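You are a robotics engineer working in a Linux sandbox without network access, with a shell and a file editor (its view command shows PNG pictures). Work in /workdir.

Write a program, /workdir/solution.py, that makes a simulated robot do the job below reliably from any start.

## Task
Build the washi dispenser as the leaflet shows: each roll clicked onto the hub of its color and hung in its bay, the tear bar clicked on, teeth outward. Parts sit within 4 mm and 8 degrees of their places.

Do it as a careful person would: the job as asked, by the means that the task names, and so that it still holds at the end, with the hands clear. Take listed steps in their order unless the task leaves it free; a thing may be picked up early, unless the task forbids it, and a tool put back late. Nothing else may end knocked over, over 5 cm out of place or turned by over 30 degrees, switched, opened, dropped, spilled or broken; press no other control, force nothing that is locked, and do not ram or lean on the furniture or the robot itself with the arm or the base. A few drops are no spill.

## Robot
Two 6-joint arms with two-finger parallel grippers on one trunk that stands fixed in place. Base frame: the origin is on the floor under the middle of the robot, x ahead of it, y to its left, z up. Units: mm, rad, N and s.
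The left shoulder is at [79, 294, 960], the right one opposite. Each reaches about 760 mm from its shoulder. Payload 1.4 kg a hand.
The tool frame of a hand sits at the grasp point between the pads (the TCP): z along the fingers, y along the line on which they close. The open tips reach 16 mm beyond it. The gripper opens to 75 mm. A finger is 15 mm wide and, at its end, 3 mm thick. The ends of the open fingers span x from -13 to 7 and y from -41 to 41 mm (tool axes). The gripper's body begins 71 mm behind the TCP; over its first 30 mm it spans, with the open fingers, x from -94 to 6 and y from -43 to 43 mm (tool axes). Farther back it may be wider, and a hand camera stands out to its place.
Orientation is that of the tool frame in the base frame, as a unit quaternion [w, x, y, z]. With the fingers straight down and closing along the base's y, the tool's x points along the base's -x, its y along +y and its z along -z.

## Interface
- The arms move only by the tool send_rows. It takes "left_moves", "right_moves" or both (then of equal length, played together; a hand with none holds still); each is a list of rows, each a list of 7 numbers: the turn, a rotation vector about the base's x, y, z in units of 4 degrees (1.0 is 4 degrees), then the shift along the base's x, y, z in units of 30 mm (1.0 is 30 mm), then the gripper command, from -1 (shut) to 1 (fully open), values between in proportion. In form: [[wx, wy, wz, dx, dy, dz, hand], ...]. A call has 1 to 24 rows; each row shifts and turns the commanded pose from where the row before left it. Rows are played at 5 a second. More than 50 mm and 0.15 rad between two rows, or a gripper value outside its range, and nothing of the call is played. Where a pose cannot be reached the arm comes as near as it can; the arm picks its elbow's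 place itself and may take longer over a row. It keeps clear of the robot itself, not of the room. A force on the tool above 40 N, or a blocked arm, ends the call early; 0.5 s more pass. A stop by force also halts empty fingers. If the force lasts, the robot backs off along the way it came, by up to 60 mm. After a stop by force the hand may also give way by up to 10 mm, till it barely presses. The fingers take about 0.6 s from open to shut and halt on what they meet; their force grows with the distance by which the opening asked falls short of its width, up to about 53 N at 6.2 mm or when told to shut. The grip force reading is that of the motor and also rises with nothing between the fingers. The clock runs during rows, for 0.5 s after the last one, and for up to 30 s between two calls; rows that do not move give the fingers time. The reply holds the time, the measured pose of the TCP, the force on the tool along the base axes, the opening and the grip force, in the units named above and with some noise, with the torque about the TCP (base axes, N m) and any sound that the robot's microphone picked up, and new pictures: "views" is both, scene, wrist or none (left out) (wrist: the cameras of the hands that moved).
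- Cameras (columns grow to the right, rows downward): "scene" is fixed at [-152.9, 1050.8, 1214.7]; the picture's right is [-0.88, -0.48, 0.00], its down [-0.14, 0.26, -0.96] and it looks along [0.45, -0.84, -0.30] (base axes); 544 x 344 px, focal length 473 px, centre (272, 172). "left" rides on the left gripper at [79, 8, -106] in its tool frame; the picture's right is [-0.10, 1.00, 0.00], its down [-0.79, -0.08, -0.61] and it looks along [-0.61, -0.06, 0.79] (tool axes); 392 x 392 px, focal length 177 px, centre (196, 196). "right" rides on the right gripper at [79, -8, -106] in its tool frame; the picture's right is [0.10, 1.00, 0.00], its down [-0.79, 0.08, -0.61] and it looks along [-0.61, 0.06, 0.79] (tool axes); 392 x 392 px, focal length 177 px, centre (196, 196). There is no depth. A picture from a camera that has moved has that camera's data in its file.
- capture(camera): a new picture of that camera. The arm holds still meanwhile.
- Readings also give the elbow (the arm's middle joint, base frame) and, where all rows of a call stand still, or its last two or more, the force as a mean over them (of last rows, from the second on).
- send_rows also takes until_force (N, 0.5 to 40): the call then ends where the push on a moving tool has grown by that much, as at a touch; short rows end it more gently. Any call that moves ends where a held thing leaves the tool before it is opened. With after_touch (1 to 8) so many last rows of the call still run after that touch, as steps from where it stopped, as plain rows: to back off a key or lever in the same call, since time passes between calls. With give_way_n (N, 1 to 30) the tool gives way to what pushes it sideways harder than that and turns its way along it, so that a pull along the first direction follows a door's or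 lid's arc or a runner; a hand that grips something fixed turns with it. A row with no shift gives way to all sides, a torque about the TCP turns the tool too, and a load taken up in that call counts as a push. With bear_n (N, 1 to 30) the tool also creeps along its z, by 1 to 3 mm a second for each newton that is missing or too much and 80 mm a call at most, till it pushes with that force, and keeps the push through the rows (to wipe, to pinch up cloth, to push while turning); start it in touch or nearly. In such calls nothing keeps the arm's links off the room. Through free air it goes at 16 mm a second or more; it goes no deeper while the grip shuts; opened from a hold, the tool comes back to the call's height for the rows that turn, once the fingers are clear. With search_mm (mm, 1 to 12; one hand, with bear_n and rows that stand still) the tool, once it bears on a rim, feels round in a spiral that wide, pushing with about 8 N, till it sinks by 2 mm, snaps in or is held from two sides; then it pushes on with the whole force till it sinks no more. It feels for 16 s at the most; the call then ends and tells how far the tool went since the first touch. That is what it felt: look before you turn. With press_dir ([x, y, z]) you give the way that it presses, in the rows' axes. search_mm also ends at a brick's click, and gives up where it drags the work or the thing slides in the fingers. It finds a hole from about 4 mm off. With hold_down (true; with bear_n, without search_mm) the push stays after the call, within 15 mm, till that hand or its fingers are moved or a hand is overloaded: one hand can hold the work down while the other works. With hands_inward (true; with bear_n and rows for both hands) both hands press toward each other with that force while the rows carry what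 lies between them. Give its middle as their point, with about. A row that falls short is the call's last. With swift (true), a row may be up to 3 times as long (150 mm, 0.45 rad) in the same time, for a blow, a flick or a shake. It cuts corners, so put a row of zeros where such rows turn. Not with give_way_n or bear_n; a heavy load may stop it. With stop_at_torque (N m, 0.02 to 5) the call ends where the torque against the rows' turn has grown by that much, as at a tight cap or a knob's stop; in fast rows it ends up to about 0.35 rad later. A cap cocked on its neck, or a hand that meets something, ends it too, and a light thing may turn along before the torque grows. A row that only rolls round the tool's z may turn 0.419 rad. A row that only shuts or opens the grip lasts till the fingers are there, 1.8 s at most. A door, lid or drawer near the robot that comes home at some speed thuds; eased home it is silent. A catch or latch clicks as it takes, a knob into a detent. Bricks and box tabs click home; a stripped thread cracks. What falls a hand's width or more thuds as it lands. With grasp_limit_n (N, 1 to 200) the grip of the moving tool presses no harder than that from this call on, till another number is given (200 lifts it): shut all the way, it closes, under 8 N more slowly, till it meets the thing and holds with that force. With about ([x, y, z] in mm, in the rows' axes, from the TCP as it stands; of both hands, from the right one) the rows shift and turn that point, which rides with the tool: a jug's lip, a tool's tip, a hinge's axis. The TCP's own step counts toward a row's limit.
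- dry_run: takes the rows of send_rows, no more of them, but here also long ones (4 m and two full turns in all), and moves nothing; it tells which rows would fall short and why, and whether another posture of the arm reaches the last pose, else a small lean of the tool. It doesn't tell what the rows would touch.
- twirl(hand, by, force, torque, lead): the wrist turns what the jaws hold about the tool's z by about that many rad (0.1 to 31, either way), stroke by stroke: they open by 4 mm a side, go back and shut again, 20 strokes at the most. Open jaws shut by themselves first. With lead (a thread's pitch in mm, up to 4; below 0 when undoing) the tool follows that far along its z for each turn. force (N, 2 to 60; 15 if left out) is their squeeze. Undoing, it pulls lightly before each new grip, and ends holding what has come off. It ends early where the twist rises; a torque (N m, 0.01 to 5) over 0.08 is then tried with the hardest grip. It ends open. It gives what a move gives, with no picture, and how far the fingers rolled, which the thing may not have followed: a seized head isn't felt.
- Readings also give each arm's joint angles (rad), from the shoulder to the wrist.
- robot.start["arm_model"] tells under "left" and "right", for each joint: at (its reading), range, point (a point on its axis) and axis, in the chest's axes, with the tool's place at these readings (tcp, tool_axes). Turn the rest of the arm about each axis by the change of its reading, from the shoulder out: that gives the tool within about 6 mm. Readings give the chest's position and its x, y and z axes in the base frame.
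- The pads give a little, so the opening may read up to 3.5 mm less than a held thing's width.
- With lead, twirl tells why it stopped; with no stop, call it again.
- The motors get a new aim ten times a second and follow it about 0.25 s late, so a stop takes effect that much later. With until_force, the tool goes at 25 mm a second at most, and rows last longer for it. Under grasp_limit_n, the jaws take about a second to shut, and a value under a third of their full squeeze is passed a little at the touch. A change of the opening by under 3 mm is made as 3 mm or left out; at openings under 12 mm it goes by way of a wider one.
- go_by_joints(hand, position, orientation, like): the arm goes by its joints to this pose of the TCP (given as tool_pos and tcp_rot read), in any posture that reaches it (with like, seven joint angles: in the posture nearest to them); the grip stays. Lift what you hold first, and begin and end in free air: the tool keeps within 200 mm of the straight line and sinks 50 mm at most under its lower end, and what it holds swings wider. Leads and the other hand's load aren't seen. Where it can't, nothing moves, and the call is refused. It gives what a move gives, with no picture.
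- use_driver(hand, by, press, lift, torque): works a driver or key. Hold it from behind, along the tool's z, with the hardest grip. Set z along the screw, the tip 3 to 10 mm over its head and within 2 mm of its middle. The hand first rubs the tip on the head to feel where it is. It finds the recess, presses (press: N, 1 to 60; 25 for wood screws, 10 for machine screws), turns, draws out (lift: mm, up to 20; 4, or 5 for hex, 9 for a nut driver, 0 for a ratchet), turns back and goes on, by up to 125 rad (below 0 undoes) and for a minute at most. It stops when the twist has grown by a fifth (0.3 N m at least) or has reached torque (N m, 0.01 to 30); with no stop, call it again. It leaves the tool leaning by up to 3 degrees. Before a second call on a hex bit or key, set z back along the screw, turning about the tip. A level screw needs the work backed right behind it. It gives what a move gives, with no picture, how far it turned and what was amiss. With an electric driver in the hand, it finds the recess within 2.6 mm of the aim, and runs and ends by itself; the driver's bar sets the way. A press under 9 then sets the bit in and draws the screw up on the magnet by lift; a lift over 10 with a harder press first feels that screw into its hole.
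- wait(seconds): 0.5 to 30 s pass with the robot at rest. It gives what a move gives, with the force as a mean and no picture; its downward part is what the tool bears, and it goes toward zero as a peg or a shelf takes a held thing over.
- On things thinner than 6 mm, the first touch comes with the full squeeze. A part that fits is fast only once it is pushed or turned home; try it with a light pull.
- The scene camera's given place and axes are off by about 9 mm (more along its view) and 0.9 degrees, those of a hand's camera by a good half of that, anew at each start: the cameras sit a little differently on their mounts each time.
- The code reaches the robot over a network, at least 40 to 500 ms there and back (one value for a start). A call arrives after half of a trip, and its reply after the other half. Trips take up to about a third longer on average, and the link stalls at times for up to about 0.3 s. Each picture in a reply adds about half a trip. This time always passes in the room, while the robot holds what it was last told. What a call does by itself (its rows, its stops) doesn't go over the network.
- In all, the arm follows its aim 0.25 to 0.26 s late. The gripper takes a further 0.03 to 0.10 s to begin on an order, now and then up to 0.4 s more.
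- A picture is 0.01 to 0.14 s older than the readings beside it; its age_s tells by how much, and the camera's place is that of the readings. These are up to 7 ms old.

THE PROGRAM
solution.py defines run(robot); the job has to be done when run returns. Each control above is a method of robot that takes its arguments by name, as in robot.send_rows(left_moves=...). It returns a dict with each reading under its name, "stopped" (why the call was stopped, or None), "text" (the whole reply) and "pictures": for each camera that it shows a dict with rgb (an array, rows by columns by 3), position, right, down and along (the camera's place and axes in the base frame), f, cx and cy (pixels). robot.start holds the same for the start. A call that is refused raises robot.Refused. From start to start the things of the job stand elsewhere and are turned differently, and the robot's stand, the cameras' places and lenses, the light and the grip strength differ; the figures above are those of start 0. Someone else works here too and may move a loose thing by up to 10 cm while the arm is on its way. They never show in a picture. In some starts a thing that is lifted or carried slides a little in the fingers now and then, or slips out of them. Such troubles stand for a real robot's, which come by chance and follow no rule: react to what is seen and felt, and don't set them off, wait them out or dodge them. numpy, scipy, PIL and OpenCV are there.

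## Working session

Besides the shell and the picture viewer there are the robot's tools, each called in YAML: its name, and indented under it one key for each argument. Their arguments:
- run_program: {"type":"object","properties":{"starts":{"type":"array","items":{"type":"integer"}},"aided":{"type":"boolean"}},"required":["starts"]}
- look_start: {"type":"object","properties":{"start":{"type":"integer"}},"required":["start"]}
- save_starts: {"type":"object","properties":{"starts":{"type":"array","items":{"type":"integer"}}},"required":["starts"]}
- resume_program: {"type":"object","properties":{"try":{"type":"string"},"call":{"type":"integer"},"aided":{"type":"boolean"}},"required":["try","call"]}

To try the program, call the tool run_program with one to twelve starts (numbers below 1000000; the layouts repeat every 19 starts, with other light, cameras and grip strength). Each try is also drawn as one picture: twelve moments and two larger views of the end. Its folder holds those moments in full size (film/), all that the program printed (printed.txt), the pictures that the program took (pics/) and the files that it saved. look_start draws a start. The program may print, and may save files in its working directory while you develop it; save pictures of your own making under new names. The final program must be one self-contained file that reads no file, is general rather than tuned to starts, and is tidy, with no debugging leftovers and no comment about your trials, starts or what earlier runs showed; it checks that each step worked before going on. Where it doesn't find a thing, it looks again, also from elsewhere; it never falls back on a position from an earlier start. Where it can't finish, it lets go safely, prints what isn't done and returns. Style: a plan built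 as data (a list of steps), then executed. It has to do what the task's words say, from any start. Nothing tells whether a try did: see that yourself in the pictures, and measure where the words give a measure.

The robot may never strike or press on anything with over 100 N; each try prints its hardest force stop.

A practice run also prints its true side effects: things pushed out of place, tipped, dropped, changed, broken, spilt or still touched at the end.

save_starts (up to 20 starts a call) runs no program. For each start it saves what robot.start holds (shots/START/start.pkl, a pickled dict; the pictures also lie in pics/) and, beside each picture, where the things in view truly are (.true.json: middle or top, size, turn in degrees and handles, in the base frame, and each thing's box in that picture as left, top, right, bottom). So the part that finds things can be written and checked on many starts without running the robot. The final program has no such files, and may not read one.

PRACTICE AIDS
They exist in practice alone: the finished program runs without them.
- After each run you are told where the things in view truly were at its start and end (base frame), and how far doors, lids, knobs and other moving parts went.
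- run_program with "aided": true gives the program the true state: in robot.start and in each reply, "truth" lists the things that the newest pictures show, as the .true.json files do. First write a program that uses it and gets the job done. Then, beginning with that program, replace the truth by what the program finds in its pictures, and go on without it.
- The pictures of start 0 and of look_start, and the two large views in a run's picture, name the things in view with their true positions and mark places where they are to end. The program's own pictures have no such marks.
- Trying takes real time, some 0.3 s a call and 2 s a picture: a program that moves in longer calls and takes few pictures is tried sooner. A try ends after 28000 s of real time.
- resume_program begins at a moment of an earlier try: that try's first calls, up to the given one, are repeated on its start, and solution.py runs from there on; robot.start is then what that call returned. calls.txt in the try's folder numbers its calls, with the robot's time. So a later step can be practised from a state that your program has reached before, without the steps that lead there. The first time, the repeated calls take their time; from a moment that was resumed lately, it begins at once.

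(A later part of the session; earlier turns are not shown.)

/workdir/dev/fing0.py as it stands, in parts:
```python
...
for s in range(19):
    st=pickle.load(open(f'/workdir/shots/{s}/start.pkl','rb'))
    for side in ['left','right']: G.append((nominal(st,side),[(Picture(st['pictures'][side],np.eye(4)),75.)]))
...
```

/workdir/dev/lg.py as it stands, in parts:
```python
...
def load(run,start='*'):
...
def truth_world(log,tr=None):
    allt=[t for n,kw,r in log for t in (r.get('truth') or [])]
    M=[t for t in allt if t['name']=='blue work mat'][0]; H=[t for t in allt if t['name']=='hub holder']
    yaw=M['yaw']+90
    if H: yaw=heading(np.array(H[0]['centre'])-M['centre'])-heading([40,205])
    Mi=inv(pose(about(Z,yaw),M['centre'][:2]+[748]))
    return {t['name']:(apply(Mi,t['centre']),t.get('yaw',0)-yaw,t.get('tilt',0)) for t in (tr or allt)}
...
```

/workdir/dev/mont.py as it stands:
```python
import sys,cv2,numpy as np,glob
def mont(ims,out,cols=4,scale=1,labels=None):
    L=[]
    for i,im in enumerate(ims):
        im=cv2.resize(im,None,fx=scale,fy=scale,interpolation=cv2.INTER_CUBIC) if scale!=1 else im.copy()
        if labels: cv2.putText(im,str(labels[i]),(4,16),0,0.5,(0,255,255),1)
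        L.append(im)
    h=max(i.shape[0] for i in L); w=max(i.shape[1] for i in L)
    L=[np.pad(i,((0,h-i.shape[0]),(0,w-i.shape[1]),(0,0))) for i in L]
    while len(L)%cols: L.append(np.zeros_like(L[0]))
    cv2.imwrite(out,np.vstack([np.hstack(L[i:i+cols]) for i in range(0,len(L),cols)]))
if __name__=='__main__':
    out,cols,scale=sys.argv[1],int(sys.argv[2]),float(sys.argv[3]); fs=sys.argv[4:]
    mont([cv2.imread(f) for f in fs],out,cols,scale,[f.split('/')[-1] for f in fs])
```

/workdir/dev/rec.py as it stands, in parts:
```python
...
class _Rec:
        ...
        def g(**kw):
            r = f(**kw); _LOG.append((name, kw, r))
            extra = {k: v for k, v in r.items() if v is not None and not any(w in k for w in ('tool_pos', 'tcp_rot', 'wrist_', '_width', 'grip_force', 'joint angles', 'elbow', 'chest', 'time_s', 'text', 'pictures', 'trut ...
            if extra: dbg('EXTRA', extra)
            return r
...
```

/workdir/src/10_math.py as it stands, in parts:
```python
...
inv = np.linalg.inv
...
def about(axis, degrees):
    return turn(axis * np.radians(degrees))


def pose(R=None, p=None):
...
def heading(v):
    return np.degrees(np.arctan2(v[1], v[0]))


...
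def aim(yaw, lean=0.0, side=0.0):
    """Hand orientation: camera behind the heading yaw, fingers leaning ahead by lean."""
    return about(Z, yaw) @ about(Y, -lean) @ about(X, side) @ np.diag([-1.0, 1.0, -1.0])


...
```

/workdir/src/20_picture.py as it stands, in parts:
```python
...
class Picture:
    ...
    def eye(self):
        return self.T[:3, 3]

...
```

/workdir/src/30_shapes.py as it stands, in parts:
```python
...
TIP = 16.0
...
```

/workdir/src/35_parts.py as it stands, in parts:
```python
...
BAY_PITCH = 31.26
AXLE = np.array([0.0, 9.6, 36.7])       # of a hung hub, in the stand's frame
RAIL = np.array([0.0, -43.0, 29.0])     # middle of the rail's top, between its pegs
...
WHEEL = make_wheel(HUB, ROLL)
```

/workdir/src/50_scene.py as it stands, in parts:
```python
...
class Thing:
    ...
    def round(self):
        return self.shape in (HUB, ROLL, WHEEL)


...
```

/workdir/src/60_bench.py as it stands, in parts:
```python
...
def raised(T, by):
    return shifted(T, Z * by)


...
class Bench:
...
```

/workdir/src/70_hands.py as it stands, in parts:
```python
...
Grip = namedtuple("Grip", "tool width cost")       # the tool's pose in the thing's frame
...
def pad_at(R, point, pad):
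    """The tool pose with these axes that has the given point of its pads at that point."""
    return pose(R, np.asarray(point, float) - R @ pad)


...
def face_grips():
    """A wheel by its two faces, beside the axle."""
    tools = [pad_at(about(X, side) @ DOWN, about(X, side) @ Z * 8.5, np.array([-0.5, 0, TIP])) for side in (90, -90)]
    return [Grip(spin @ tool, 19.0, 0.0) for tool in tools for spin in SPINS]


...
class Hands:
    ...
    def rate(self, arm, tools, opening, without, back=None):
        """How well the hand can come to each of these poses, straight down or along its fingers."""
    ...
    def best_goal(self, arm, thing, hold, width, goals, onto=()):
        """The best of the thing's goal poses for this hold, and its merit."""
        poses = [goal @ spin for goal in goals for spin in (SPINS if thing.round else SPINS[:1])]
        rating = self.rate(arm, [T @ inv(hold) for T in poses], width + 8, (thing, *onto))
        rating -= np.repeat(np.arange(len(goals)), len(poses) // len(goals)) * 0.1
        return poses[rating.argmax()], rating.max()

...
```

```bash
cd /workdir; cat src/60_bench.py src/70_hands.py
```

```text
# ---------------------------------------------------------------- the bench: what is where, and how to move among it

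COLOURS = ("pink", "yellow", "green", "purple")     # the leaflet's bays, from the left as seen from the rail
LEAFLET = Shape([prism([(185, -8), (280, 257), (420, 257), (420, -8)], (-600, 600))[:, [1, 0, 2]]])
SURVEY = (((-30, 230), 0, 0, 300), ((70, 230), 35, 10, 270), ((-70, 150), -35, -10, 250),
          ((-50, 30), 30, -5, 260), ((80, 60), -15, 15, 260))      # target, swing, lean, distance
SEEN = 0.5          # the least quality at which a thing counts as found


def raised(T, by):
    return shifted(T, Z * by)


def backed(T, by):
    return shifted(T, -T[:3, 2] * by)


def between(A, B, step):
    d = gap(B, A)
    count = int(norm(d[:3]) / step) + 1
    return [nudged(A, d * t / count) for t in range(1, count + 1)]


class Bench:
    def __init__(self, robot):
        place = rough_mat_place(robot.start)
        self.arms = [Arm(robot, side, place) for side in ("left", "right")]
        self.holder, self.stand = Thing("holder", "wood", HOLDER), Thing("stand", "wood", STAND)
        self.bar = Thing("tear bar", "red", BAR)
        self.hubs = {c: Thing(c + " hub", c, HUB) for c in COLOURS}
        self.rolls = {c: Thing(c + " roll", c, ROLL) for c in COLOURS}
        self.things = [self.holder, self.stand, self.bar, *self.hubs.values(), *self.rolls.values()]
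        self.parked = set()

    def other(self, arm):
        return self.arms[arm is self.arms[0]]

    def placed(self, without=()):
        """The shapes and poses of the things whose place is known."""
        for arm in self.arms:
            if arm.held:
                arm.held.T = arm.tool @ arm.hold
        return [(thing.shape, thing.T) for thing in self.things if thing.T is not None and thing not in without]

    # ---- room to move

    def clearance(self, arm, poses, opening, without=(), load=None, partner=True, slack=0):
        """For each tool pose, the room that is left beyond a safe margin around the hand and its load."""
        points = hand(round(opening)).skin
        margins = np.interp(points[:, 2], (-70, 0), (7, 0.5))
        if load:
            points = np.r_[points, apply(load[1], load[0].shape.skin)]
            margins = np.r_[margins, np.zeros(len(points) - len(margins))]
            without = (*without, load[0])
        poses = np.asarray(poses)
        W = points @ poses[:, :3, :3].transpose(0, 2, 1) + poses[:, None, :3, 3]
        room = W[..., 2] + slack * (points[:, 2] > 0)
        obstacles = self.placed(without) + [(LEAFLET, np.eye(4))]
        if partner:
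            obstacles.append((hand(round(self.other(arm).width)), self.other(arm).tool))
        for shape, T in obstacles:
            corners = apply(T, shape.corners)
            near = ((W > corners.min(0) - 25) & (W < corners.max(0) + 25)).all(2)
            if near.any():
                room[near] = np.minimum(room[near], shape.distance(apply(inv(T), W[near])))
        return np.minimum((room - margins).min(1), 18)

    def travel(self, arm, T, opening=None, without=(), share=False):
        """Takes the hand to T by the lowest free way."""
        if not share:
            self.park(self.other(arm))
        self.parked.discard(arm)
        load = (arm.held, arm.hold) if arm.held else None
        opening = arm.width if load else arm.opening if opening is None else opening
        start = arm.tool
        ends = self.clearance(arm, [start, T], opening, without, load)
        for level in min(start[2, 3], T[2, 3]) + np.array([0, 10, 20, 35, 55, 80, 120, 170]):
            A, B = (raised(E, max(0, level - E[2, 3])) for E in (start, T))
            across = arm.way(A, B)
            poses = [A] + across + between(B, T, 20)
            if arm.room(poses).min() < 0.01:
                continue
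            dense = [S for P, Q in zip([A] + across, across) for S in between(P, Q, 12)]
            away = [min(norm(S[:3, 3] - E[:3, 3]) / 6 + room for E, room in zip((start, T), ends)) for S in dense]
            if (self.clearance(arm, dense, opening, without, load) >= np.minimum(away, 9) - 0.5).all():
                break
        else:
            raise Trouble("no free way for the %s hand" % arm.side)
        dbg('travel', arm.side, T[:3, 3], 'level', round(level), len(poses))
        if not load:
            arm.opening = opening
        up = [A, A] if A[2, 3] > start[2, 3] else []
        down = [B, T] if B[2, 3] > T[2, 3] else []
        arm.trim = np.zeros(6)
        if not arm.follow(up + across + down + [T], step=22 if load else 35):
            raise Trouble("the %s hand was stopped on its way: %s" % (arm.side, arm.why))
        if norm(gap(T, arm.tool) / spread(3, 1.5)) > 1:
            arm.command = arm.reading

    def park(self, arm):
        if arm not in self.parked and not arm.held:
            s = 1 if arm.side == "left" else -1
            self.travel(arm, inv(arm.to_base) @ pose(aim(15 * s), [300, 420 * s, 950]), share=True)
            self.parked.add(arm)

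    # ---- looking

    def sight(self, thing, pics):
        return Sight(thing, pics, self.placed([thing]))

    def search(self, thing, pics):
        T, quality = self.sight(thing, pics).search()
        dbg('search', thing.name, T is not None and T[:3, 3], round(quality, 2))
        thing.sure = quality > SEEN
        if thing.sure:
            thing.T = T
        return thing.sure

    def sweep(self, arm, swing=0):
        """Pictures of this arm's half of the mat."""
        s, pics = 1 if arm.side == "left" else -1, []
        for (x, y), turned, lean, distance in SURVEY:
            p = np.array([x, s * y, 0.0])
            views = [arm.vantage(p, arm.radial(p) + s * turned + swing, lean + more, distance) for more in range(0, 45, 5)]
            for T in [T for T, room in zip(views, arm.room(views)) if room > 0.12][:1]:
                self.travel(arm, T, FULL_OPENING)
                pics.append(arm.look())
        return [pic for pic in pics if pic.located]

    def survey(self, swing=0):
        pics = [pic for arm in self.arms for pic in self.sweep(arm, swing)]
        for thing in self.things:
            if not self.confirm(thing, pics):
                self.search(thing, pics)
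        return pics

    def confirm(self, thing, pics):
        """Refines the thing's pose if the pictures show it about where it was."""
        if thing.T is None:
            return False
        sight = self.sight(thing, pics)
        T, quality = sight.refine(thing.T, ANYHOW * [0.1, 0.1, 0.1, 0.15, 0.15, 1] if thing.round else LYING)
        if thing.round and T[2, 2] > 0.99 and thing.T[2, 2] > 0.9999:
            T, quality = sight.refine(thing.T, LYING)
        dbg('confirm', thing.name, T[:3, 3], 'moved', gap(T, thing.T) / spread(1, 1), round(quality, 2))
        thing.sure = quality > SEEN and norm(T[:3, 3] - thing.p) < 6
        if thing.sure:
            thing.T = T
        return thing.sure

    def vantages(self, arm, p, distance, count):
        """Reachable views of a point from different sides."""
        options = list(itertools.product(range(-90, 91, 15), (0, 10, 20, 30), (1, 1.25)))
        views = np.array([arm.vantage(p, arm.radial(p) + swing, lean, distance * far) for swing, lean, far in options])
        swing, lean, far = np.array(options).T
        score = -lean / 30 - 4 * far - 100 * (arm.room(views) < 0.1) - 100 * (views[:, 2, 3] < 72)
        score -= 100 * (self.clearance(arm, views, FULL_OPENING, partner=False) < 8)
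        if self.stand.T is not None and STAND.distance(apply(inv(self.stand.T), p[None]))[0] > 10:
            eyes = apply(inv(self.stand.T), (views @ arm.mount)[:, :3, 3])
            score -= 5 * STAND.hides(eyes, apply(inv(self.stand.T), p), 8)
        best = [np.argmax(score - np.abs(swing - 30 * (count > 1)) / 30)]
        if count > 1:
            best.append(np.argmax(score - np.abs(np.abs(swing - swing[best[0]]) - 60) / 20 - np.abs(swing) / 90))
        return [views[i] for i in best if score[i] > -50]

    def nearest_arm(self, p):
        return min(self.arms, key=lambda arm: norm((p - arm.shoulder)[:2]) + 1000 * bool(arm.held))

    def inspect(self, thing, arm=None, count=2):
        """Looks at a thing from close by, and all over the mat if it is no longer there."""
        for swing in (None, None, 0, 25, -25):
            if swing is not None or thing.T is None:
                self.survey(swing or 0)
                if not thing.sure:
                    continue
            viewer = arm or self.nearest_arm(thing.p)
            pics, was = [], thing.p
            for T in self.vantages(viewer, thing.p, 235 if thing.shape is STAND else 185, count):
                self.travel(viewer, T, FULL_OPENING)
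                pics.append(viewer.look())
            self.review(pics, thing)
            if self.search(thing, pics) and norm(thing.p - was) < 30:
                return pics
        raise Trouble("cannot find the " + thing.name)

    def review(self, pics, but=None):
        """Finds again any thing that should show in these pictures but has been moved."""
        for thing in self.things:
            if thing is but or thing.T is None or any(arm.held is thing for arm in self.arms):
                continue
            sight = self.sight(thing, [pic for pic in pics if pic.inside(pic.project(thing.p), 15)])
            shown = [pic for pic in sight.pics if len(sight.outline(pic, thing.T)) > 0.3 * len(thing.shape.edges)]
            if shown and self.sight(thing, shown).overlap(thing.T) < (0.75 if thing.shape is STAND else 0.3):
                dbg('review', thing.name, self.sight(thing, shown).overlap(thing.T))
                self.confirm(thing, pics) or self.search(thing, pics)


# ---------------------------------------------------------------- taking and putting things

Grip = namedtuple("Grip", "tool width cost")       # the tool's pose in the thing's frame
DOWN = np.diag([-1.0, 1.0, -1.0])
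SPINS = [pose(about(Z, a)) for a in range(0, 360, 15)]


def pad_at(R, point, pad):
    """The tool pose with these axes that has the given point of its pads at that point."""
    return pose(R, np.asarray(point, float) - R @ pad)


def rim_grips(shape):
    """Across the round side of a hub, roll or wheel, from the side that its z points to."""
    grips = []
    for lean in (-10, 0, 10, 20, 30, 37):
        a = np.radians(lean)
        height = (-5.0 if shape is HUB else -5.3) + 5 * np.cos(a) + 7 * abs(np.sin(a))
        tool = pad_at(aim(0, lean), height * Z, np.array([-1.0, 0, TIP - 5]))
        grips += [Grip(spin @ tool, 28.2 if shape is HUB else 44.0, abs(lean - 8) / 25) for spin in SPINS]
    return grips


def face_grips():
    """A wheel by its two faces, beside the axle."""
    tools = [pad_at(about(X, side) @ DOWN, about(X, side) @ Z * 8.5, np.array([-0.5, 0, TIP])) for side in (90, -90)]
    return [Grip(spin @ tool, 19.0, 0.0) for tool in tools for spin in SPINS]


def spare(grip):
    return min(FULL_OPENING, grip.width + 17)


def merit(room, clear):
    """Zero for ample room in the joints and around the hand; minus infinity where either is lacking."""
    good = -3 * (1 - np.clip(room / 0.3, 0, 1)) ** 2 - 3 * (1 - np.clip(clear / 7, 0, 1)) ** 2
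    return np.where((room > 0.04) & (clear > -1.5), good, -np.inf)


class Hands:
    def __init__(self, bench):
        self.bench = bench

    def rate(self, arm, tools, opening, without, back=None):
        """How well the hand can come to each of these poses, straight down or along its fingers."""
        tools = np.array(tools)
        ways = np.array([[backed(T, d) if back else raised(T, d) for d in (0, 12, 30)] for T in tools])
        room = arm.room(ways[:, ::2].reshape(-1, 4, 4)).reshape(-1, 2).min(1)
        clear, ok = np.full(len(tools), -9.0), room > 0.04
        if ok.any():
            above_table = self.bench.clearance(arm, ways[ok].reshape(-1, 4, 4), opening, without, partner=False, slack=6)
            clear[ok] = above_table.reshape(-1, 3).min(1)
        eyes = (arm.to_base @ tools @ arm.mount)[:, :3, 3]
        return merit(room, clear) - 100 * (eyes[:, 0] < 215)

    def best_goal(self, arm, thing, hold, width, goals, onto=()):
        """The best of the thing's goal poses for this hold, and its merit."""
        poses = [goal @ spin for goal in goals for spin in (SPINS if thing.round else SPINS[:1])]
        rating = self.rate(arm, [T @ inv(hold) for T in poses], width + 8, (thing, *onto))
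        rating -= np.repeat(np.arange(len(goals)), len(poses) // len(goals)) * 0.1
        return poses[rating.argmax()], rating.max()

    def choose(self, thing, grips, worth, arms=None):
        """The arm and grip that best suit both the thing where it lies and what is to follow."""
        options = []
        for arm in arms or self.bench.arms:
            for width in {grip.width for grip in grips}:
                some = [grip for grip in grips if grip.width == width]
                rating = self.rate(arm, [thing.T @ grip.tool for grip in some], spare(some[0]), [thing], back=True)
                options += [(r - grip.cost, arm, grip) for r, grip in zip(rating, some) if r > -50]
        best, known = (-50, None, None), {}
        for rating, arm, grip in sorted(options, key=lambda option: -option[0]):
            if rating <= best[0]:
                break
            key = (arm, *(grip.tool[2] if thing.round else grip.tool.ravel()).round(2))
            if key not in known:
                known[key] = worth(arm, grip)
            if rating + known[key] > best[0]:
                best = rating + known[key], arm, grip
        dbg('choose', thing.name, len(options), round(best[0], 2), best[1] and best[1].side)
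        return best

    def take(self, arm, thing, grip):
        """Grips a thing that lies still; the hand stays where it is."""
        bench = self.bench
        bench.travel(arm, backed(thing.T @ grip.tool, 40), spare(grip))
        pic = arm.look()
        if not bench.confirm(thing, [pic]):
            raise Trouble("the %s is not where it was" % thing.name)
        tool = thing.T @ grip.tool
        arm.settle(backed(tool, 25), 0.7)
        if not arm.follow([tool], step=8) or norm(gap(arm.tool, tool)[:3]) > 4:
            arm.follow([backed(tool, 40)], step=12)
            raise Trouble("something is in the way of the fingers")
        arm.settle(tool, 0.9)
        dbg('at grip', gap(arm.tool, tool) / spread(1, 1), arm.force)
        self.close(arm, thing, grip)

    def close(self, arm, thing, grip):
        arm.grip(0, rest=5)
        pic = arm.look()
        dbg('closed', arm.width, arm.reply[arm.side + '_grip_force'], gap(pic.tool, thing.T @ grip.tool) / spread(1, 1))
        if not -4.5 < arm.width - grip.width < 2.5:
            arm.grip(spare(grip))
            arm.follow([backed(arm.tool, 40)], step=12)
            raise Trouble("the fingers did not close on the " + thing.name)
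        arm.held, arm.hold = thing, self.squared(inv(pic.tool) @ thing.T, inv(grip.tool))
        self.feel(arm, pic, np.array([1, 0.3, 0.5, 0.01, 0.04, 0.01]))

    @staticmethod
    def squared(hold, meant):
        """A hold as the flat pads leave it: free to differ from the one meant only within their plane."""
        d = gap(hold, meant)
        return nudged(meant, d * [1, 0, 1, 0, 1, 0])

    def feel(self, arm, pic, doubt=np.array([1.5, 0.3, 1.5, 0.01, 0.06, 0.01])):
        """Measures how the thing sits in the fingers."""
        thing = arm.held
        if arm.width < 5:
            arm.held, thing.sure = None, False
            raise Trouble("the %s has slipped out" % thing.name)
        sight = Sight(thing, [pic.placed(pic.mount)], [(s, inv(pic.tool) @ T) for s, T in self.bench.placed([thing])])
        hold, quality = sight.refine(arm.hold, doubt)
        dbg('feel', thing.name, hold[:3, 3], gap(hold, arm.hold) / spread(1, 1), round(quality, 2))
        note('feel', hold=hold, shape=thing.name)
        arm.hold = hold

    def lift(self, arm, by=15):
        arm.follow([raised(arm.tool, by)], step=8)

    def release(self, arm, by=10, back=35):
        thing = arm.held
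        thing.T, arm.held = arm.tool @ arm.hold, None
        arm.grip(min(FULL_OPENING, arm.width + by))
        arm.follow([backed(arm.tool, back)], step=12)

    # ---- from hand to hand

    @staticmethod
    def apart(first, first_opening, second, second_opening):
        """The room between two hands at these poses, beyond a safe margin."""
        rooms = []
        for T, a, b in ((inv(second) @ first, first_opening, second_opening), (inv(first) @ second, second_opening, first_opening)):
            points = hand(round(a)).skin
            rooms.append((hand(round(b)).distance(apply(T, points)) - np.interp(points[:, 2], (-70, 0), (8, 1.5))).min())
        return min(rooms)

    def plan_pass(self, giver, hold, width, grips):
        """Where the thing is best held out to the other hand, which of the grips that takes, and the merit."""
        bench, taker, first = self.bench, self.bench.other(giver), inv(hold)
        room = [min([self.apart(first, width, backed(g.tool, d), spare(g)) for d in (0, 15, 35)]
                    + [self.apart(backed(first, d), width + 10, g.tool, g.width) for d in (0, 15, 35)]) for g in grips]
        grips = [grip._replace(cost=grip.cost + 2 * max(0, 1 - r / 4)) for grip, r in zip(grips, room) if r > 0]
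        chance = np.random.default_rng(0)
        places = chance.uniform((-130, -160, 55), (90, 160, 150), (6000, 3))
        turns = Rotation.random(40000, random_state=0).as_matrix()
        options = []
        for grip in grips:
            pointing = np.maximum((turns @ first[:3, 2])[:, 2], (turns @ grip.tool[:3, 2])[:, 2])
            some = turns[pointing < -0.3][:len(places)]
            poses = np.tile(np.eye(4), (len(some), 1, 1))
            poses[:, :3, :3], poses[:, :3, 3] = some, places[:len(some)]
            poses = poses[giver.room(poses @ first) > 0.1]
            if len(poses):
                room = np.min([giver.room(poses @ first), giver.room(poses @ backed(first, 40)),
                               taker.room(poses @ grip.tool), taker.room(poses @ backed(grip.tool, 50))], 0)
                rating = merit(room, 9) - poses[:, 2, 3] / 60 - grip.cost
                options += [(rating[i], poses[i], grip) for i in np.argsort(-rating)[:60] if rating[i] > -50]
        for rating, T, grip in sorted(options, key=lambda option: -option[0]):
            load = giver.held and (giver.held, hold)
            if (bench.clearance(giver, [T @ first], width + 10, load=load, partner=False)[0] > 10 and bench.clearance(
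                    taker, [T @ grip.tool, T @ backed(grip.tool, 50)], spare(grip), [giver.held], partner=False).min() > 10):
                dbg('pass', len(grips), len(options), round(rating, 2), T[:3, 3], 'axis', T[:3, 2], 'giver', (T @ first)[:3, 2], 'taker', (T @ grip.tool)[:3, 2], 'in giver', (hold @ grip.tool)[:3, 2])
                return T, grip, rating
        return None, None, -np.inf

    def hand_over(self, giver, grips):
        """The other hand takes what this one holds, by one of these grips."""
        bench, taker, thing = self.bench, self.bench.other(giver), giver.held
        T, grip, _ = self.plan_pass(giver, giver.hold, giver.width, grips)
        if grip is None:
            raise Trouble("no way to pass the %s from hand to hand" % thing.name)
        bench.travel(giver, T @ inv(giver.hold))
        self.feel(giver, giver.look())
        bench.travel(taker, backed(giver.tool @ giver.hold @ grip.tool, 45), spare(grip), share=True)
        for back in (22, 0):
            pic = taker.look()
            others = bench.placed([thing]) + [(fingers(round(giver.width)), giver.tool)]
            seen, quality = Sight(thing, [pic], others).refine(giver.tool @ giver.hold, spread(1.5 if pic.located else 3, 1.5))
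            dbg('offered', pic.located, gap(seen, giver.tool @ giver.hold) / spread(1, 1), round(quality, 2))
            if quality < 0.4:
                raise Trouble("the %s does not show between the fingers" % thing.name)
            taker.settle(backed(seen @ grip.tool, back), 0.8)
        giver.held, thing.T = None, seen
        taker.grip(0, rest=5)
        dbg('both', giver.width, taker.width, giver.force, taker.force)
        if not -4.5 < taker.width - grip.width < 2.5:
            giver.held = thing
            taker.grip(spare(grip))
            taker.follow([backed(taker.tool, 45)], step=12)
            raise Trouble("the second hand did not get the " + thing.name)
        taker.held, taker.hold = thing, self.squared(inv(taker.tool) @ seen, inv(grip.tool))
        giver.grip(giver.width + 11)
        giver.follow([backed(giver.tool, 45)], step=12)
        bench.park(giver)
        self.feel(taker, taker.look())
        return taker
```

```bash
cd /workdir; cat dev/e5.py dev/rec.py dev/lg.py dev/mk.sh
```

```text
def holes(b): return [b.holder.T @ pose(p=c) for c in box((-HOLE, HOLE), (-HOLE, HOLE), (SEAT,))]
def down_to(arm, T, tag):
    for dz in (6, 3, 1, 0, -1, -2, -4):
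        arm.follow([raised(T, dz)] * 3, step=5); dbg(tag, dz, gap(arm.tool, T) / spread(1, 1), arm.force)
def run(robot):
    b = Bench(robot); h = Hands(b); L, R = b.arms
    b.survey()
    T = pose(aim(-20, 15), [-60, 120, 100]); b.travel(L, T); p0 = L.look(); r0 = L.reading; c0 = L.command
    for ax in range(3):
        for st in [.4, .4, .4, -.4, -.4, -.4, -1, 1]:
            L.send([np.r_[np.eye(3)[ax] * st, 0, 0, 0]]); r1 = L.reading; pic = L.look()
            dbg('step', ax, st, 'cmd', gap(L.command, c0)[:3], 'reply', gap(r1, r0)[:3], 'cam', gap(L.reading, r0)[:3], 'true', gap(pic.tool, p0.tool)[:3])
    hub, roll = b.hubs['pink'], b.rolls['pink']
    b.inspect(hub)
    goals = sorted(holes(b), key=lambda T: -min(70, *(norm(T[:3, 3] - t.p) for t in b.things if t.round and t is not hub)))
    _, arm, grip = h.choose(hub, rim_grips(HUB), lambda a, g: h.best_goal(a, hub, inv(g.tool), g.width, goals)[1])
    h.take(arm, hub, grip); h.lift(arm)
    goal, _ = h.best_goal(arm, hub, arm.hold, grip.width, goals)
    b.travel(arm, raised(goal, 12) @ inv(arm.hold)); pic = arm.look(); h.feel(arm, pic)
    T = goal @ inv(arm.hold); arm.settle(raised(T, 8)); pic = arm.look(); h.feel(arm, pic); arm.settle(raised(T, 8))
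    down_to(arm, T, 'hub'); pic = arm.look(); h.feel(arm, pic); h.release(arm)
    b.inspect(hub); b.inspect(roll, count=1)
    _, arm, grip = h.choose(roll, rim_grips(ROLL), lambda a, g: h.best_goal(a, roll, inv(g.tool), g.width, [hub.T], [hub])[1])
    h.take(arm, roll, grip); h.lift(arm)
    goal, _ = h.best_goal(arm, roll, arm.hold, grip.width, [hub.T], [hub])
    b.travel(arm, raised(goal, 28) @ inv(arm.hold)); pic = arm.look(); h.feel(arm, pic)
    T = goal @ inv(arm.hold); arm.settle(raised(T, 20)); pic = arm.look(); h.feel(arm, pic); arm.settle(raised(T, 20))
    for dz in (17, 14, 11, 8, 5, 3, 1, 0, -2, -4, -6, -8):
        ok = arm.follow([raised(T, dz)] * 3, step=5); dbg('roll', dz, gap(arm.tool, T) / spread(1, 1), arm.force)
        if not ok or 'click' in arm.reply['text']: break
    pic = arm.look(); h.feel(arm, pic); h.lift(arm, 25); pic = arm.look(); h.feel(arm, pic)
    b.park(R); b.stand.T is None or [ (b.travel(R, V, share=True), R.look()) for V in b.vantages(R, b.stand.p + 25 * Z, 190, 2)]


# ---- development recorder
import pickle as _pk, traceback as _tb
np.set_printoptions(precision=2, suppress=True, linewidth=200)
_LOG = []
class _Rec:
    def __init__(s, r):
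        s._r = r; s.start = r.start; s.Refused = r.Refused; _LOG.append(('start', {}, r.start))
    def __getattr__(s, name):
        f = getattr(s._r, name)
        def g(**kw):
            r = f(**kw); _LOG.append((name, kw, r))
            extra = {k: v for k, v in r.items() if v is not None and not any(w in k for w in ('tool_pos', 'tcp_rot', 'wrist_', '_width', 'grip_force', 'joint angles', 'elbow', 'chest', 'time_s', 'text', 'pictures', 'truth', 'mean force', 'mean torque', 'joints allow', 'taken'))}
            if extra: dbg('EXTRA', extra)
            return r
        return g
_out = open('dbg.txt', 'w')
def dbg(*a): print('c%d' % sum(not n.startswith('note') for n, _, _ in _LOG[1:]), *a, file=_out, flush=True)
def note(tag, **kw): _LOG.append(('note:' + tag, kw, {}))
_look = Arm.look
def _look2(s, *a, **k):
    pic = _look(s, *a, **k); note('pic', side=s.side, T=pic.T, located=pic.located, mount=s.mount, reading=s.reading, width=s.width, model=s.model, to_base=s.to_base, things=[(t.name, t.T) for b in _B for t in b.things]); return pic
Arm.look = _look2
_B = []
_init = Bench.__init__
def _init2(s, r): _init(s, r); _B.append(s)
Bench.__init__ = _init2
_run = run
def run(robot):
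    try: _run(_Rec(robot))
    except Exception: dbg(_tb.format_exc()); print(_tb.format_exc()[-300:])
    finally: _pk.dump(_LOG, open('log.pkl', 'wb'))
import pickle,sys,glob
sys.path.insert(0,'/workdir/dev')
from mont import mont
for _f in sorted(glob.glob('/workdir/src/*.py')): exec(compile(open(_f).read(),_f,'exec'))
def dbg(*a): print(*a)
def note(*a,**k): pass
np.set_printoptions(precision=2,suppress=True,linewidth=200)
def load(run,start='*'):
    d=glob.glob(f'/workdir/runs/{run:03d}_start{start}')[0]
    log=pickle.load(open(d+'/log.pkl','rb')); P=[]; data=None; ncall=0; tr=None
    for n,kw,r in log:
        if n=='start': st=r
        elif not n.startswith('note'): ncall+=1
        if r.get('pictures'): data=r['pictures']; tr=r.get('truth')
        if n=='note:pic':
            d_=data[kw['side']] if kw['side'] in data else st['pictures'][kw['side']]
            P.append(dict(kw,data=d_,call=ncall,truth=tr))
    return log,P
def mk(p):
    pic=Picture(p['data'],p['T']); pic.located=p['located']; pic.width=p['width']; pic.mount=p['mount']; pic.side=p['side']; return pic
def sheet(P,idx,out='/workdir/tmp/a.png',cols=5,scale=0.8,rows=(0,280)):
    mont([P[i]['data']['rgb'][rows[0]:rows[1],:,::-1] for i in idx],out,cols,scale,[f"{i} c{P[i]['call']} {P[i]['side'][0]} {'' if P[i]['located'] else 'NOLOC'}" for i in idx])

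def truth_world(log,tr=None):
    allt=[t for n,kw,r in log for t in (r.get('truth') or [])]
    M=[t for t in allt if t['name']=='blue work mat'][0]; H=[t for t in allt if t['name']=='hub holder']
    yaw=M['yaw']+90
    if H: yaw=heading(np.array(H[0]['centre'])-M['centre'])-heading([40,205])
    Mi=inv(pose(about(Z,yaw),M['centre'][:2]+[748]))
    return {t['name']:(apply(Mi,t['centre']),t.get('yaw',0)-yaw,t.get('tilt',0)) for t in (tr or allt)}
def relocate(P):
    out=[]
    for p in P:
        pic=mk(p)
        if not pic.located: MatFinder(pic).locate(spread(8,2))
        out.append(pic)
    return out
def overlay(pic,items,z=None,size=400,pad=8):
    uvs=[pic.project(apply(T,sh.outline(apply(inv(T),pic.eye))[:,:3])) for sh,T in items]; uv=np.vstack(uvs); uv=uv[pic.inside(uv,0)]
    if len(uv)==0: return np.zeros((10,10,3),np.uint8)
    x0,y0=(uv.min(0)-pad).clip(0).astype(int); x1,y1=(uv.max(0)+pad).astype(int); im=(255*(pic.rgb[y0:y1,x0:x1,::-1]/255.)**0.75).astype(np.uint8)
    z=z or size/max(im.shape[:2]); im=cv2.resize(im,None,fx=z,fy=z,interpolation=cv2.INTER_CUBIC)
    for u,v in uv: cv2.circle(im,(int(((u-x0+.5)*z-.5)*16),int(((v-y0+.5)*z-.5)*16)),14,(255,255,0),-1,cv2.LINE_AA,4)
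    return im
import inspect
def tune(make,free,sets,reaches=(2,1.5,1,1,1,1),**par):
    """sets: list of (pics, T, doubt, others). Joint fit of shape parameters and poses."""
    par={**{k:v.default for k,v in inspect.signature(make).parameters.items()},**par}; Ts=[s[1] for s in sets]; nf=len(free)
    for reach in reaches:
        sh=make(**par); alt=[make(**{**par,k:par[k]+1e-4}) for k in free]; A=[];B=[];S=[]
        for i,(pics,_,doubt,others) in enumerate(sets):
            T=Ts[i]
            for pic in pics:
                eye=apply(inv(T),pic.eye); E=Sight(Thing('','',sh),pics,others).outline(pic,T)
                def raw(s):
                    h=s.hides; s.hides=lambda P,e:np.zeros(len(P),bool); o=s.outline(eye); del s.hides; return o
                full=raw(sh); key={tuple(r):j for j,r in enumerate(full)}
                W=apply(T,E[:,:3]); E=E[pic.inside(pic.project(W),4)&((W-pic.eye)@pic.T[:3,2]>15)]
                if not len(E): continue
                idx=[key[tuple(r)] for r in E]; rows=edge_rows(pic,E,T,reach); J=np.zeros((len(E),nf+6*len(sets))); J[:,nf+6*i:nf+6*i+6]=rows[:,:6]
                for k,a in enumerate(alt):
                    r=raw(a)
                    if len(r)==len(full): J[:,k]=(((r[idx,:3]-E[:,:3])/1e-4@T[:3,:3].T)*rows[:,:3]).sum(1)
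                    else: print('count changed',free[k])
                A.append(J);B.append(rows[:,6]);S.append(rows[:,7])
        A=np.vstack(A);B=np.concatenate(B);S=np.concatenate(S); pr=np.diag(np.concatenate([np.full(nf,2.)]+[s[2] for s in sets])**-2.); x=np.zeros(A.shape[1])
        for sc in (reach,reach/2,reach/3,reach/3):
            w=10*S/(1+((B-A@x)/sc)**2)**2; x=np.linalg.solve(A.T@(A*w[:,None])+pr,A.T@(w*B))
        for k,n in enumerate(free): par[n]+=x[k]
        Ts=[nudged(T,x[nf+6*i:nf+6*i+6]) for i,T in enumerate(Ts)]
    print(make.__name__,{k:round(float(par[k]),2) for k in free},'support %.2f'%np.mean(S/(1+((B-A@x)/.6)**2)))
    return make(**par),Ts
def bench_at(log,P,i):
    class R: start=log[0][2]
    b=Bench(R)
    for a in b.arms:
        p=[p for p in P[:i+1] if p['side']==a.side][-1]; a.model=p['model']; a.reading=p['reading']
    T=dict(P[i]['things'])
    for t in b.things: t.T=T.get(t.name)
    return b
cd /workdir; cat src/*.py $1 dev/rec.py > solution.py; python3 -m pyflakes solution.py 2>/dev/null | head; python3 -m py_compile solution.py
```

```bash
cd /workdir; ls shots/0 shots/0/pics; python3 -c "
import json;d=json.load(open('shots/0/pics/000_scene.true.json'));print(type(d));
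for t in (d if isinstance(d,list) else d['things']): print({k:v for k,v in t.items() if k!='box'})" | cut -c1-220; cat dev/t_find.py | head -30
```

```text
shots/0:
pics
start.pkl

shots/0/pics:
000_left.json
000_left.png
000_left.true.json
000_right.json
000_right.png
000_right.true.json
000_scene.json
000_scene.png
000_scene.true.json
<class 'dict'>
{'name': 'dispenser stand', 'centre': [550.0, 53.0, 774.0], 'size': [142.0, 100.0, 52.0], 'yaw': 91.0, 'tilt': 0, 'foot_top_z': [748.0, 800.0]}
{'name': 'pink hub', 'centre': [378.0, 125.0, 762.0], 'size': [37.0, 37.0, 29.0], 'yaw': -67.0, 'tilt': 0, 'foot_top_z': [748.0, 777.0]}
{'name': 'yellow hub', 'centre': [455.0, 381.0, 762.0], 'size': [37.0, 37.0, 29.0], 'yaw': 1.0, 'tilt': 0, 'foot_top_z': [748.0, 777.0]}
{'name': 'green hub', 'centre': [444.0, 125.0, 762.0], 'size': [37.0, 37.0, 29.0], 'yaw': -92.0, 'tilt': 0, 'foot_top_z': [748.0, 777.0]}
{'name': 'purple hub', 'centre': [376.0, -2.0, 762.0], 'size': [37.0, 37.0, 29.0], 'yaw': -79.0, 'tilt': 0, 'foot_top_z': [748.0, 777.0]}
{'name': 'pink washi roll', 'centre': [530.0, -245.0, 755.0], 'size': [44.0, 44.0, 15.0], 'yaw': 21.0, 'tilt': 0, 'foot_top_z': [748.0, 763.0]}
{'name': 'yellow washi roll', 'centre': [433.0, -251.0, 755.0], 'size': [44.0, 44.0, 15.0], 'yaw': -164.0, 'tilt': 0, 'foot_top_z': [748.0, 763.0]}
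{'name': 'green washi roll', 'centre': [347.0, -120.0, 755.0], 'size': [44.0, 44.0, 15.0], 'yaw': 67.0, 'tilt': 0, 'foot_top_z': [748.0, 763.0]}
{'name': 'purple washi roll', 'centre': [509.0, -69.0, 755.0], 'size': [44.0, 44.0, 15.0], 'yaw': 105.0, 'tilt': 0, 'foot_top_z': [748.0, 763.0]}
{'name': 'tear bar', 'centre': [593.0, -150.0, 752.0], 'size': [134.0, 18.0, 9.0], 'yaw': -84.0, 'tilt': 0, 'foot_top_z': [748.0, 757.0]}
{'name': 'mounting board', 'centre': [450.0, -630.0, 901.0], 'size': [150.0, 110.0, 2.0], 'yaw': -90.0, 'tilt': 0, 'foot_top_z': [900.0, 902.0]}
{'name': 'hub holder', 'centre': [510.0, 260.0, 752.0], 'size': [132.0, 132.0, 9.0], 'yaw': -90.0, 'tilt': 0, 'foot_top_z': [748.0, 757.0]}
{'name': 'blue work mat', 'centre': [470.0, 55.0, 744.0], 'size': [680.0, 340.0, 8.0], 'yaw': -90.0, 'tilt': 0, 'foot_top_z': [740.0, 748.0]}
{'name': 'cats drawer', 'centre': [474.0, -713.0, 770.0], 'handles': [[298.0, -713.0, 769.0]], 'moves': 'slides', 'axis': [-1.0, 0.0, 0.0], 'now': 0.0, 'shut_open': [0.0, 302.0]}
{'name': 'glue tin', 'centre': [650.0, -630.0, 909.0], 'size': [72.0, 72.0, 18.0], 'yaw': 180.0, 'tilt': 0, 'foot_top_z': [900.0, 918.0]}
exec(open('/workdir/dev/lg.py').read())
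import time
ims=[]
for run,s in [(8,1),(8,2),(8,3),(8,7),(8,10),(8,13)][int(sys.argv[1]):int(sys.argv[2])]:
    log,P=load(run,s); tw=truth_world(log); pics=[p for p in relocate(P) if p.located]
    things=[Thing('hub holder','wood',HOLDER),Thing('dispenser stand','wood',STAND),Thing('tear bar','red',BAR)]+[Thing(f'{c} {n}',c,sh) for n,sh in (('hub',HUB),('washi roll',ROLL)) for c in ('pink','yellow','green','purple')]
    for th in things:
        t0=time.time(); sg=Sight(th,pics,[(o.shape,o.T) for o in things if o.T is not None]); th.T,q=sg.search()
        if th.T is None: print(s,th.name,'none'); continue
        c,yaw,tilt=tw[th.name]; e=th.p-c
        print(s,f'{th.name:18s}',e.round(1),'yaw',round(wrap(heading(th.T[:,0])-yaw),1) if not th.round else '', 'tilt',round(np.degrees(np.arccos(min(1,th.T[2,2])))),tilt,'q %.2f t %.1f'%(q,time.time()-t0))
        pic=max(pics,key=lambda p:len(sg.outline(p,th.T))*p.inside(p.project(th.p),20)/norm(p.eye-th.p)); ims.append(overlay(pic,[(th.shape,th.T)],size=270))
mont(ims,'/workdir/tmp/a.png',6)
```

```bash
cd /workdir; cat > dev/feas.py <<'E'
exec(open('/workdir/dev/lg.py').read())
import json
def dbg(*a): pass
def bench_of(s):
    class R: start=pickle.load(open(f'/workdir/shots/{s}/start.pkl','rb'))
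    tr={}
    for f in glob.glob(f'/workdir/shots/{s}/pics/*.true.json'):
        for t in json.load(open(f))['things']: tr[t['name']]=t
    b=Bench(R); M=tr['blue work mat']; yaw=M['yaw']+90
    place=pose(about(Z,yaw),M['centre'][:2]+[748])
    for a in b.arms: a.mat_place=place
    names={'holder':'hub holder','stand':'dispenser stand'}
    for t in b.things:
        n=names.get(t.name,t.name.replace(' roll',' washi roll'))
        if n in tr:
            c=np.array(tr[n]['centre']); 
            if not t.round: c[2]=748
            t.T=inv(place)@pose(about(Z,tr[n]['yaw']),c)
    return b,tr
E
cat > tmp/f1.py <<'E'
exec(open('/workdir/dev/feas.py').read())
log,P=load(8,1); tw=truth_world(log); th=dict(P[-1]['things']); 
def bays(b): return [b.stand.T@pose(about(Y,90),AXLE+[BAY_PITCH*(i-1.5),0,4.5]) for i in range(4)]
def radial_grips():
    out=[]
    for lean in (45,60,75,90,100):
        tool=pad_at(aim(0,lean),[0,0,0],np.array([-1.0,0,TIP-5]))
        for f in (np.eye(4),pose(about(X,180))): out.append(Grip(f@tool,44.,0))
    return out
def bar_grips():
    out=[]
    for x in (-50,-25,0,25,50):
        for lean in (-10,0,10,20,30,40,50):
            a=np.radians(lean)
            for yaw in (0,180): out.append(Grip(pad_at(aim(yaw,lean),[x,-1.5,0.5+5*np.cos(a)+7*abs(np.sin(a))],np.array([-1.0,0,TIP-5])),17.5,abs(lean-5)/25+abs(x)/40))
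    return out
for s in range(19):
    b,tr=bench_of(s); h=Hands(b); W=Thing('w','pink',WHEEL); F=face_grips(); row=[]
    for arm in b.arms:
        for grips in ([F[0],F[24]],radial_grips()):
            m=[max(h.best_goal(arm,W,inv(g.tool),g.width,[G])[1] for g in grips) for G in bays(b)]
            row.append(' '.join('%4.1f'%max(v,-9.9) for v in m))
    goal=b.stand.T@pose(p=RAIL); G=bar_grips(); out=[]
    for arm in b.arms:
        pick=h.rate(arm,[b.bar.T@g.tool for g in G],34,[b.bar],back=True); put=h.rate(arm,[goal@g.tool for g in G],24,[b.bar]); c=np.array([g.cost for g in G])
        out.append('pick %4.1f put %4.1f both %4.1f'%tuple(max(v.max(),-9.9) for v in (pick-c,put-c,pick+put-c)))
    print('%2d'%s,tr['dispenser stand']['centre'][:2],'%4d'%tr['dispenser stand']['yaw'],'|'.join(row),'|',' | '.join(out))
E
python3 tmp/f1.py; cat > tmp/f0.py <<'E'
exec(open('/workdir/dev/lg.py').read())
log,P=load(9,5); th=dict(P[-1]['things']); print({k:round(heading(v[:,0])) for k,v in th.items() if k in('stand','tear bar')})
import json
for t in json.load(open('/workdir/shots/5/pics/000_scene.true.json'))['things']:
    if t['name'] in('dispenser stand','tear bar','blue work mat'): print(t['name'],t['yaw'])
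E
python3 tmp/f0.py
```

```text
{'stand': -87, 'tear bar': 87}
dispenser stand -87.0
tear bar 86.0
blue work mat -91.0Traceback (most recent call last):
  File "/workdir/tmp/f1.py", line 2, in <module>
    log,P=load(8,1); tw=truth_world(log); th=dict(P[-1]['things']);
                                                  ~~~~~^^^^^^^^^^
KeyError: 'things'
```

```bash
cd /workdir; sed -i '2d' tmp/f1.py; python3 tmp/f1.py
```

```text
 0 [550.0, 53.0]   91 -9.9 -9.9 -9.9 -9.9|-2.6 -2.2 -1.7 -1.5|-9.9 -9.9 -9.9 -9.9|-2.7 -2.7 -2.7 -9.9 | pick -9.9 put -6.2 both -9.9 | pick -9.9 put -9.9 both -9.9
 1 [536.0, -79.0]   63 -9.9 -9.9 -9.9 -9.9|-2.7 -2.7 -2.7 -2.7|-4.6 -9.9 -9.9 -9.9|-0.7 -0.9 -2.3 -2.7 | pick -9.9 put -9.9 both -9.9 | pick -9.9 put -1.9 both -9.9Traceback (most recent call last):
  File "/workdir/tmp/f1.py", line 17, in <module>
    b,tr=bench_of(s); h=Hands(b); W=Thing('w','pink',WHEEL); F=face_grips(); row=[]
         ~~~~~~~~^^^
  File "<string>", line 9, in bench_of
KeyError: 'blue work mat'
```

```bash
cd /workdir; python3 - <<'E'
import re
s=open('dev/feas.py').read()
s=s.replace("M=tr['blue work mat']; yaw=M['yaw']+90","M=tr.get('blue work mat') or dict(yaw=-90,centre=list(b.arms[0].mat_place[:3,3])); yaw=M['yaw']+90")
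open('dev/feas.py','w').write(s)
s=open('src/70_hands.py').read()
s=s.replace("@ Z * 8.5,","@ Z * 10.0,")
open('src/70_hands.py','w').write(s)
s=open('tmp/f1.py').read()
s=s.replace("g.width,[G])[1]","g.width,[raised(G,d) for d in (-1,1,3,5)])[1]").replace("    b,tr=bench_of(s);","    b,tr=bench_of(s)\n    if b.bar.T is None or b.stand.T is None: print(s,'-'); continue\n    pass;")
open('tmp/f1.py','w').write(s)
E
python3 tmp/f1.py
```

```text
 0 [550.0, 53.0]   91 -2.0 -2.0 -2.0 -0.8|-1.8 -1.4 -1.3 -0.9|-2.0 -2.8 -3.3 -3.3|-2.4 -2.7 -2.7 -9.9 | pick -9.9 put -6.2 both -9.9 | pick -9.9 put -9.9 both -9.9
 1 [536.0, -79.0]   63 -3.3 -2.7 -2.1 -2.0|-2.7 -2.7 -2.7 -2.7|-0.8 -0.8 -2.0 -2.6|-0.7 -0.9 -1.4 -2.7 | pick -9.9 put -9.9 both -9.9 | pick -9.9 put -1.9 both -9.9
 2 [588.0, 2.0]   56 -2.0 -2.0 -2.1 -2.6|-2.7 -2.7 -2.7 -2.7|-2.3 -5.1 -9.9 -9.9|-3.0 -9.9 -9.9 -9.9 | pick -9.9 put -9.9 both -9.9 | pick -9.9 put -2.7 both -9.9
 3 [441.0, -48.0]  -90 -0.8 -0.8 -2.0 -2.0|-0.7 -1.4 -1.4 -2.0|-0.8 -0.8 -0.4 -0.3|-0.7 -0.7 -0.7 -0.7 | pick -9.9 put -1.1 both -9.9 | pick -1.0 put -1.1 both -3.7
 4 [448.0, -65.0]   90 -2.0 -2.0 -0.8 -0.8|-2.7 -1.4 -1.4 -0.7|-0.3 -0.3 -0.4 -0.8|-0.7 -0.7 -0.7 -0.7 | pick -9.9 put -2.3 both -9.9 | pick -0.3 put -1.1 both -1.2
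 5 [430.0, -15.0]  -87 -0.5 -0.8 -0.8 -1.9|-0.7 -0.7 -0.8 -1.4|-0.8 -0.8 -0.8 -0.4|-0.8 -0.7 -0.7 -0.7 | pick -2.7 put -1.1 both -9.9 | pick -0.3 put -1.1 both -2.5
 6 [425.0, -120.0]  -81 -1.9 -2.0 -3.3 -4.3|-1.4 -2.6 -3.2 -9.9|-0.3 -0.3 -0.3 -0.3|-0.7 -0.7 -0.7 -0.7 | pick -9.9 put -1.5 both -9.9 | pick -0.3 put -1.1 both -1.2
 7 [450.0, 5.0]  -90 -0.8 -0.8 -0.8 -1.5|-0.7 -0.7 -0.9 -1.4|-2.0 -0.8 -0.8 -0.8|-1.4 -1.4 -0.7 -0.7 | pick -4.7 put -1.1 both -9.9 | pick -1.0 put -1.1 both -9.9
 8 [519.0, -79.0]   76 -3.3 -2.7 -2.0 -2.0|-2.7 -2.5 -2.0 -1.6|-0.8 -0.8 -0.8 -2.0|-0.7 -0.7 -1.4 -1.4 | pick -9.9 put -9.9 both -9.9 | pick -9.9 put -1.9 both -9.9
 9 [435.0, -33.0]  115 -1.9 -0.7 -0.6 -0.3|-2.7 -1.4 -0.7 -0.7|-0.3 -0.4 -0.5 -0.8|-0.7 -0.7 -0.7 -0.7 | pick -9.9 put -1.5 both -9.9 | pick -0.3 put -1.1 both -1.7
10 [526.0, 32.0] -155 -2.0 -2.0 -2.0 -0.8|-2.7 -1.4 -1.4 -1.4|-9.9 -9.9 -9.9 -2.9|-9.9 -9.9 -9.9 -3.1 | pick -9.9 put -1.1 both -9.9 | pick -9.9 put -1.9 both -9.9
11 [423.0, 72.0] -167 -0.5 -0.3 -0.3 -0.3|-0.7 -0.7 -0.7 -0.7|-1.8 -2.0 -0.8 -0.6|-2.7 -1.4 -0.7 -0.7 | pick -9.9 put -1.1 both -9.9 | pick -9.9 put -1.9 both -9.9
12 [429.0, -91.0]   88 -2.3 -2.0 -1.0 -0.8|-2.7 -1.4 -1.4 -0.7|-0.3 -0.3 -0.3 -0.3|-0.7 -0.7 -0.7 -0.7 | pick -9.9 put -2.3 both -9.9 | pick -0.3 put -1.1 both -3.0
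13 [439.0, -82.0]  -90 -0.8 -2.0 -2.0 -3.3|-1.4 -1.4 -2.1 -2.7|-0.8 -0.4 -0.3 -0.3|-0.7 -0.7 -0.7 -0.7 | pick -9.9 put -1.3 both -9.9 | pick -0.3 put -1.1 both -1.2
14 [432.0, -151.0]  173 -9.9 -3.3 -3.3 -2.0|-9.9 -4.5 -2.7 -2.1|-0.3 -0.3 -0.3 -0.3|-0.7 -0.7 -0.7 -0.7 | pick -9.9 put -1.9 both -9.9 | pick -0.3 put -1.1 both -1.2
15 [503.0, -121.0]  -88 -3.3 -3.3 -9.9 -9.9|-2.7 -4.2 -9.9 -9.9|-0.8 -0.8 -0.8 -0.8|-0.8 -0.7 -0.7 -0.7 | pick -9.9 put -2.3 both -9.9 | pick -1.4 put -1.1 both -2.3
16 [461.0, -106.0]    1 -2.0 -2.0 -3.0 -3.3|-1.4 -1.5 -2.7 -3.6|-0.3 -0.3 -0.3 -0.8|-0.7 -0.7 -0.7 -0.7 | pick -9.9 put -2.7 both -9.9 | pick -0.3 put -1.1 both -1.7
17 [347.0, -25.0]  121 -0.3 -0.3 -0.3 -0.3|-0.7 -0.7 -0.7 -0.7|-0.3 -0.3 -0.3 -0.3|-0.7 -0.7 -0.7 -0.7 | pick -9.9 put -1.1 both -9.9 | pick -0.3 put -1.1 both -1.2
18 [461.0, 59.0]   12 -0.3 -0.3 -0.7 -0.8|-0.7 -0.7 -0.7 -0.7|-0.8 -2.0 -2.0 -3.7|-0.8 -1.4 -2.7 -9.9 | pick -9.9 put -1.1 both -9.9 | pick -0.6 put -1.5 both -1.6
```

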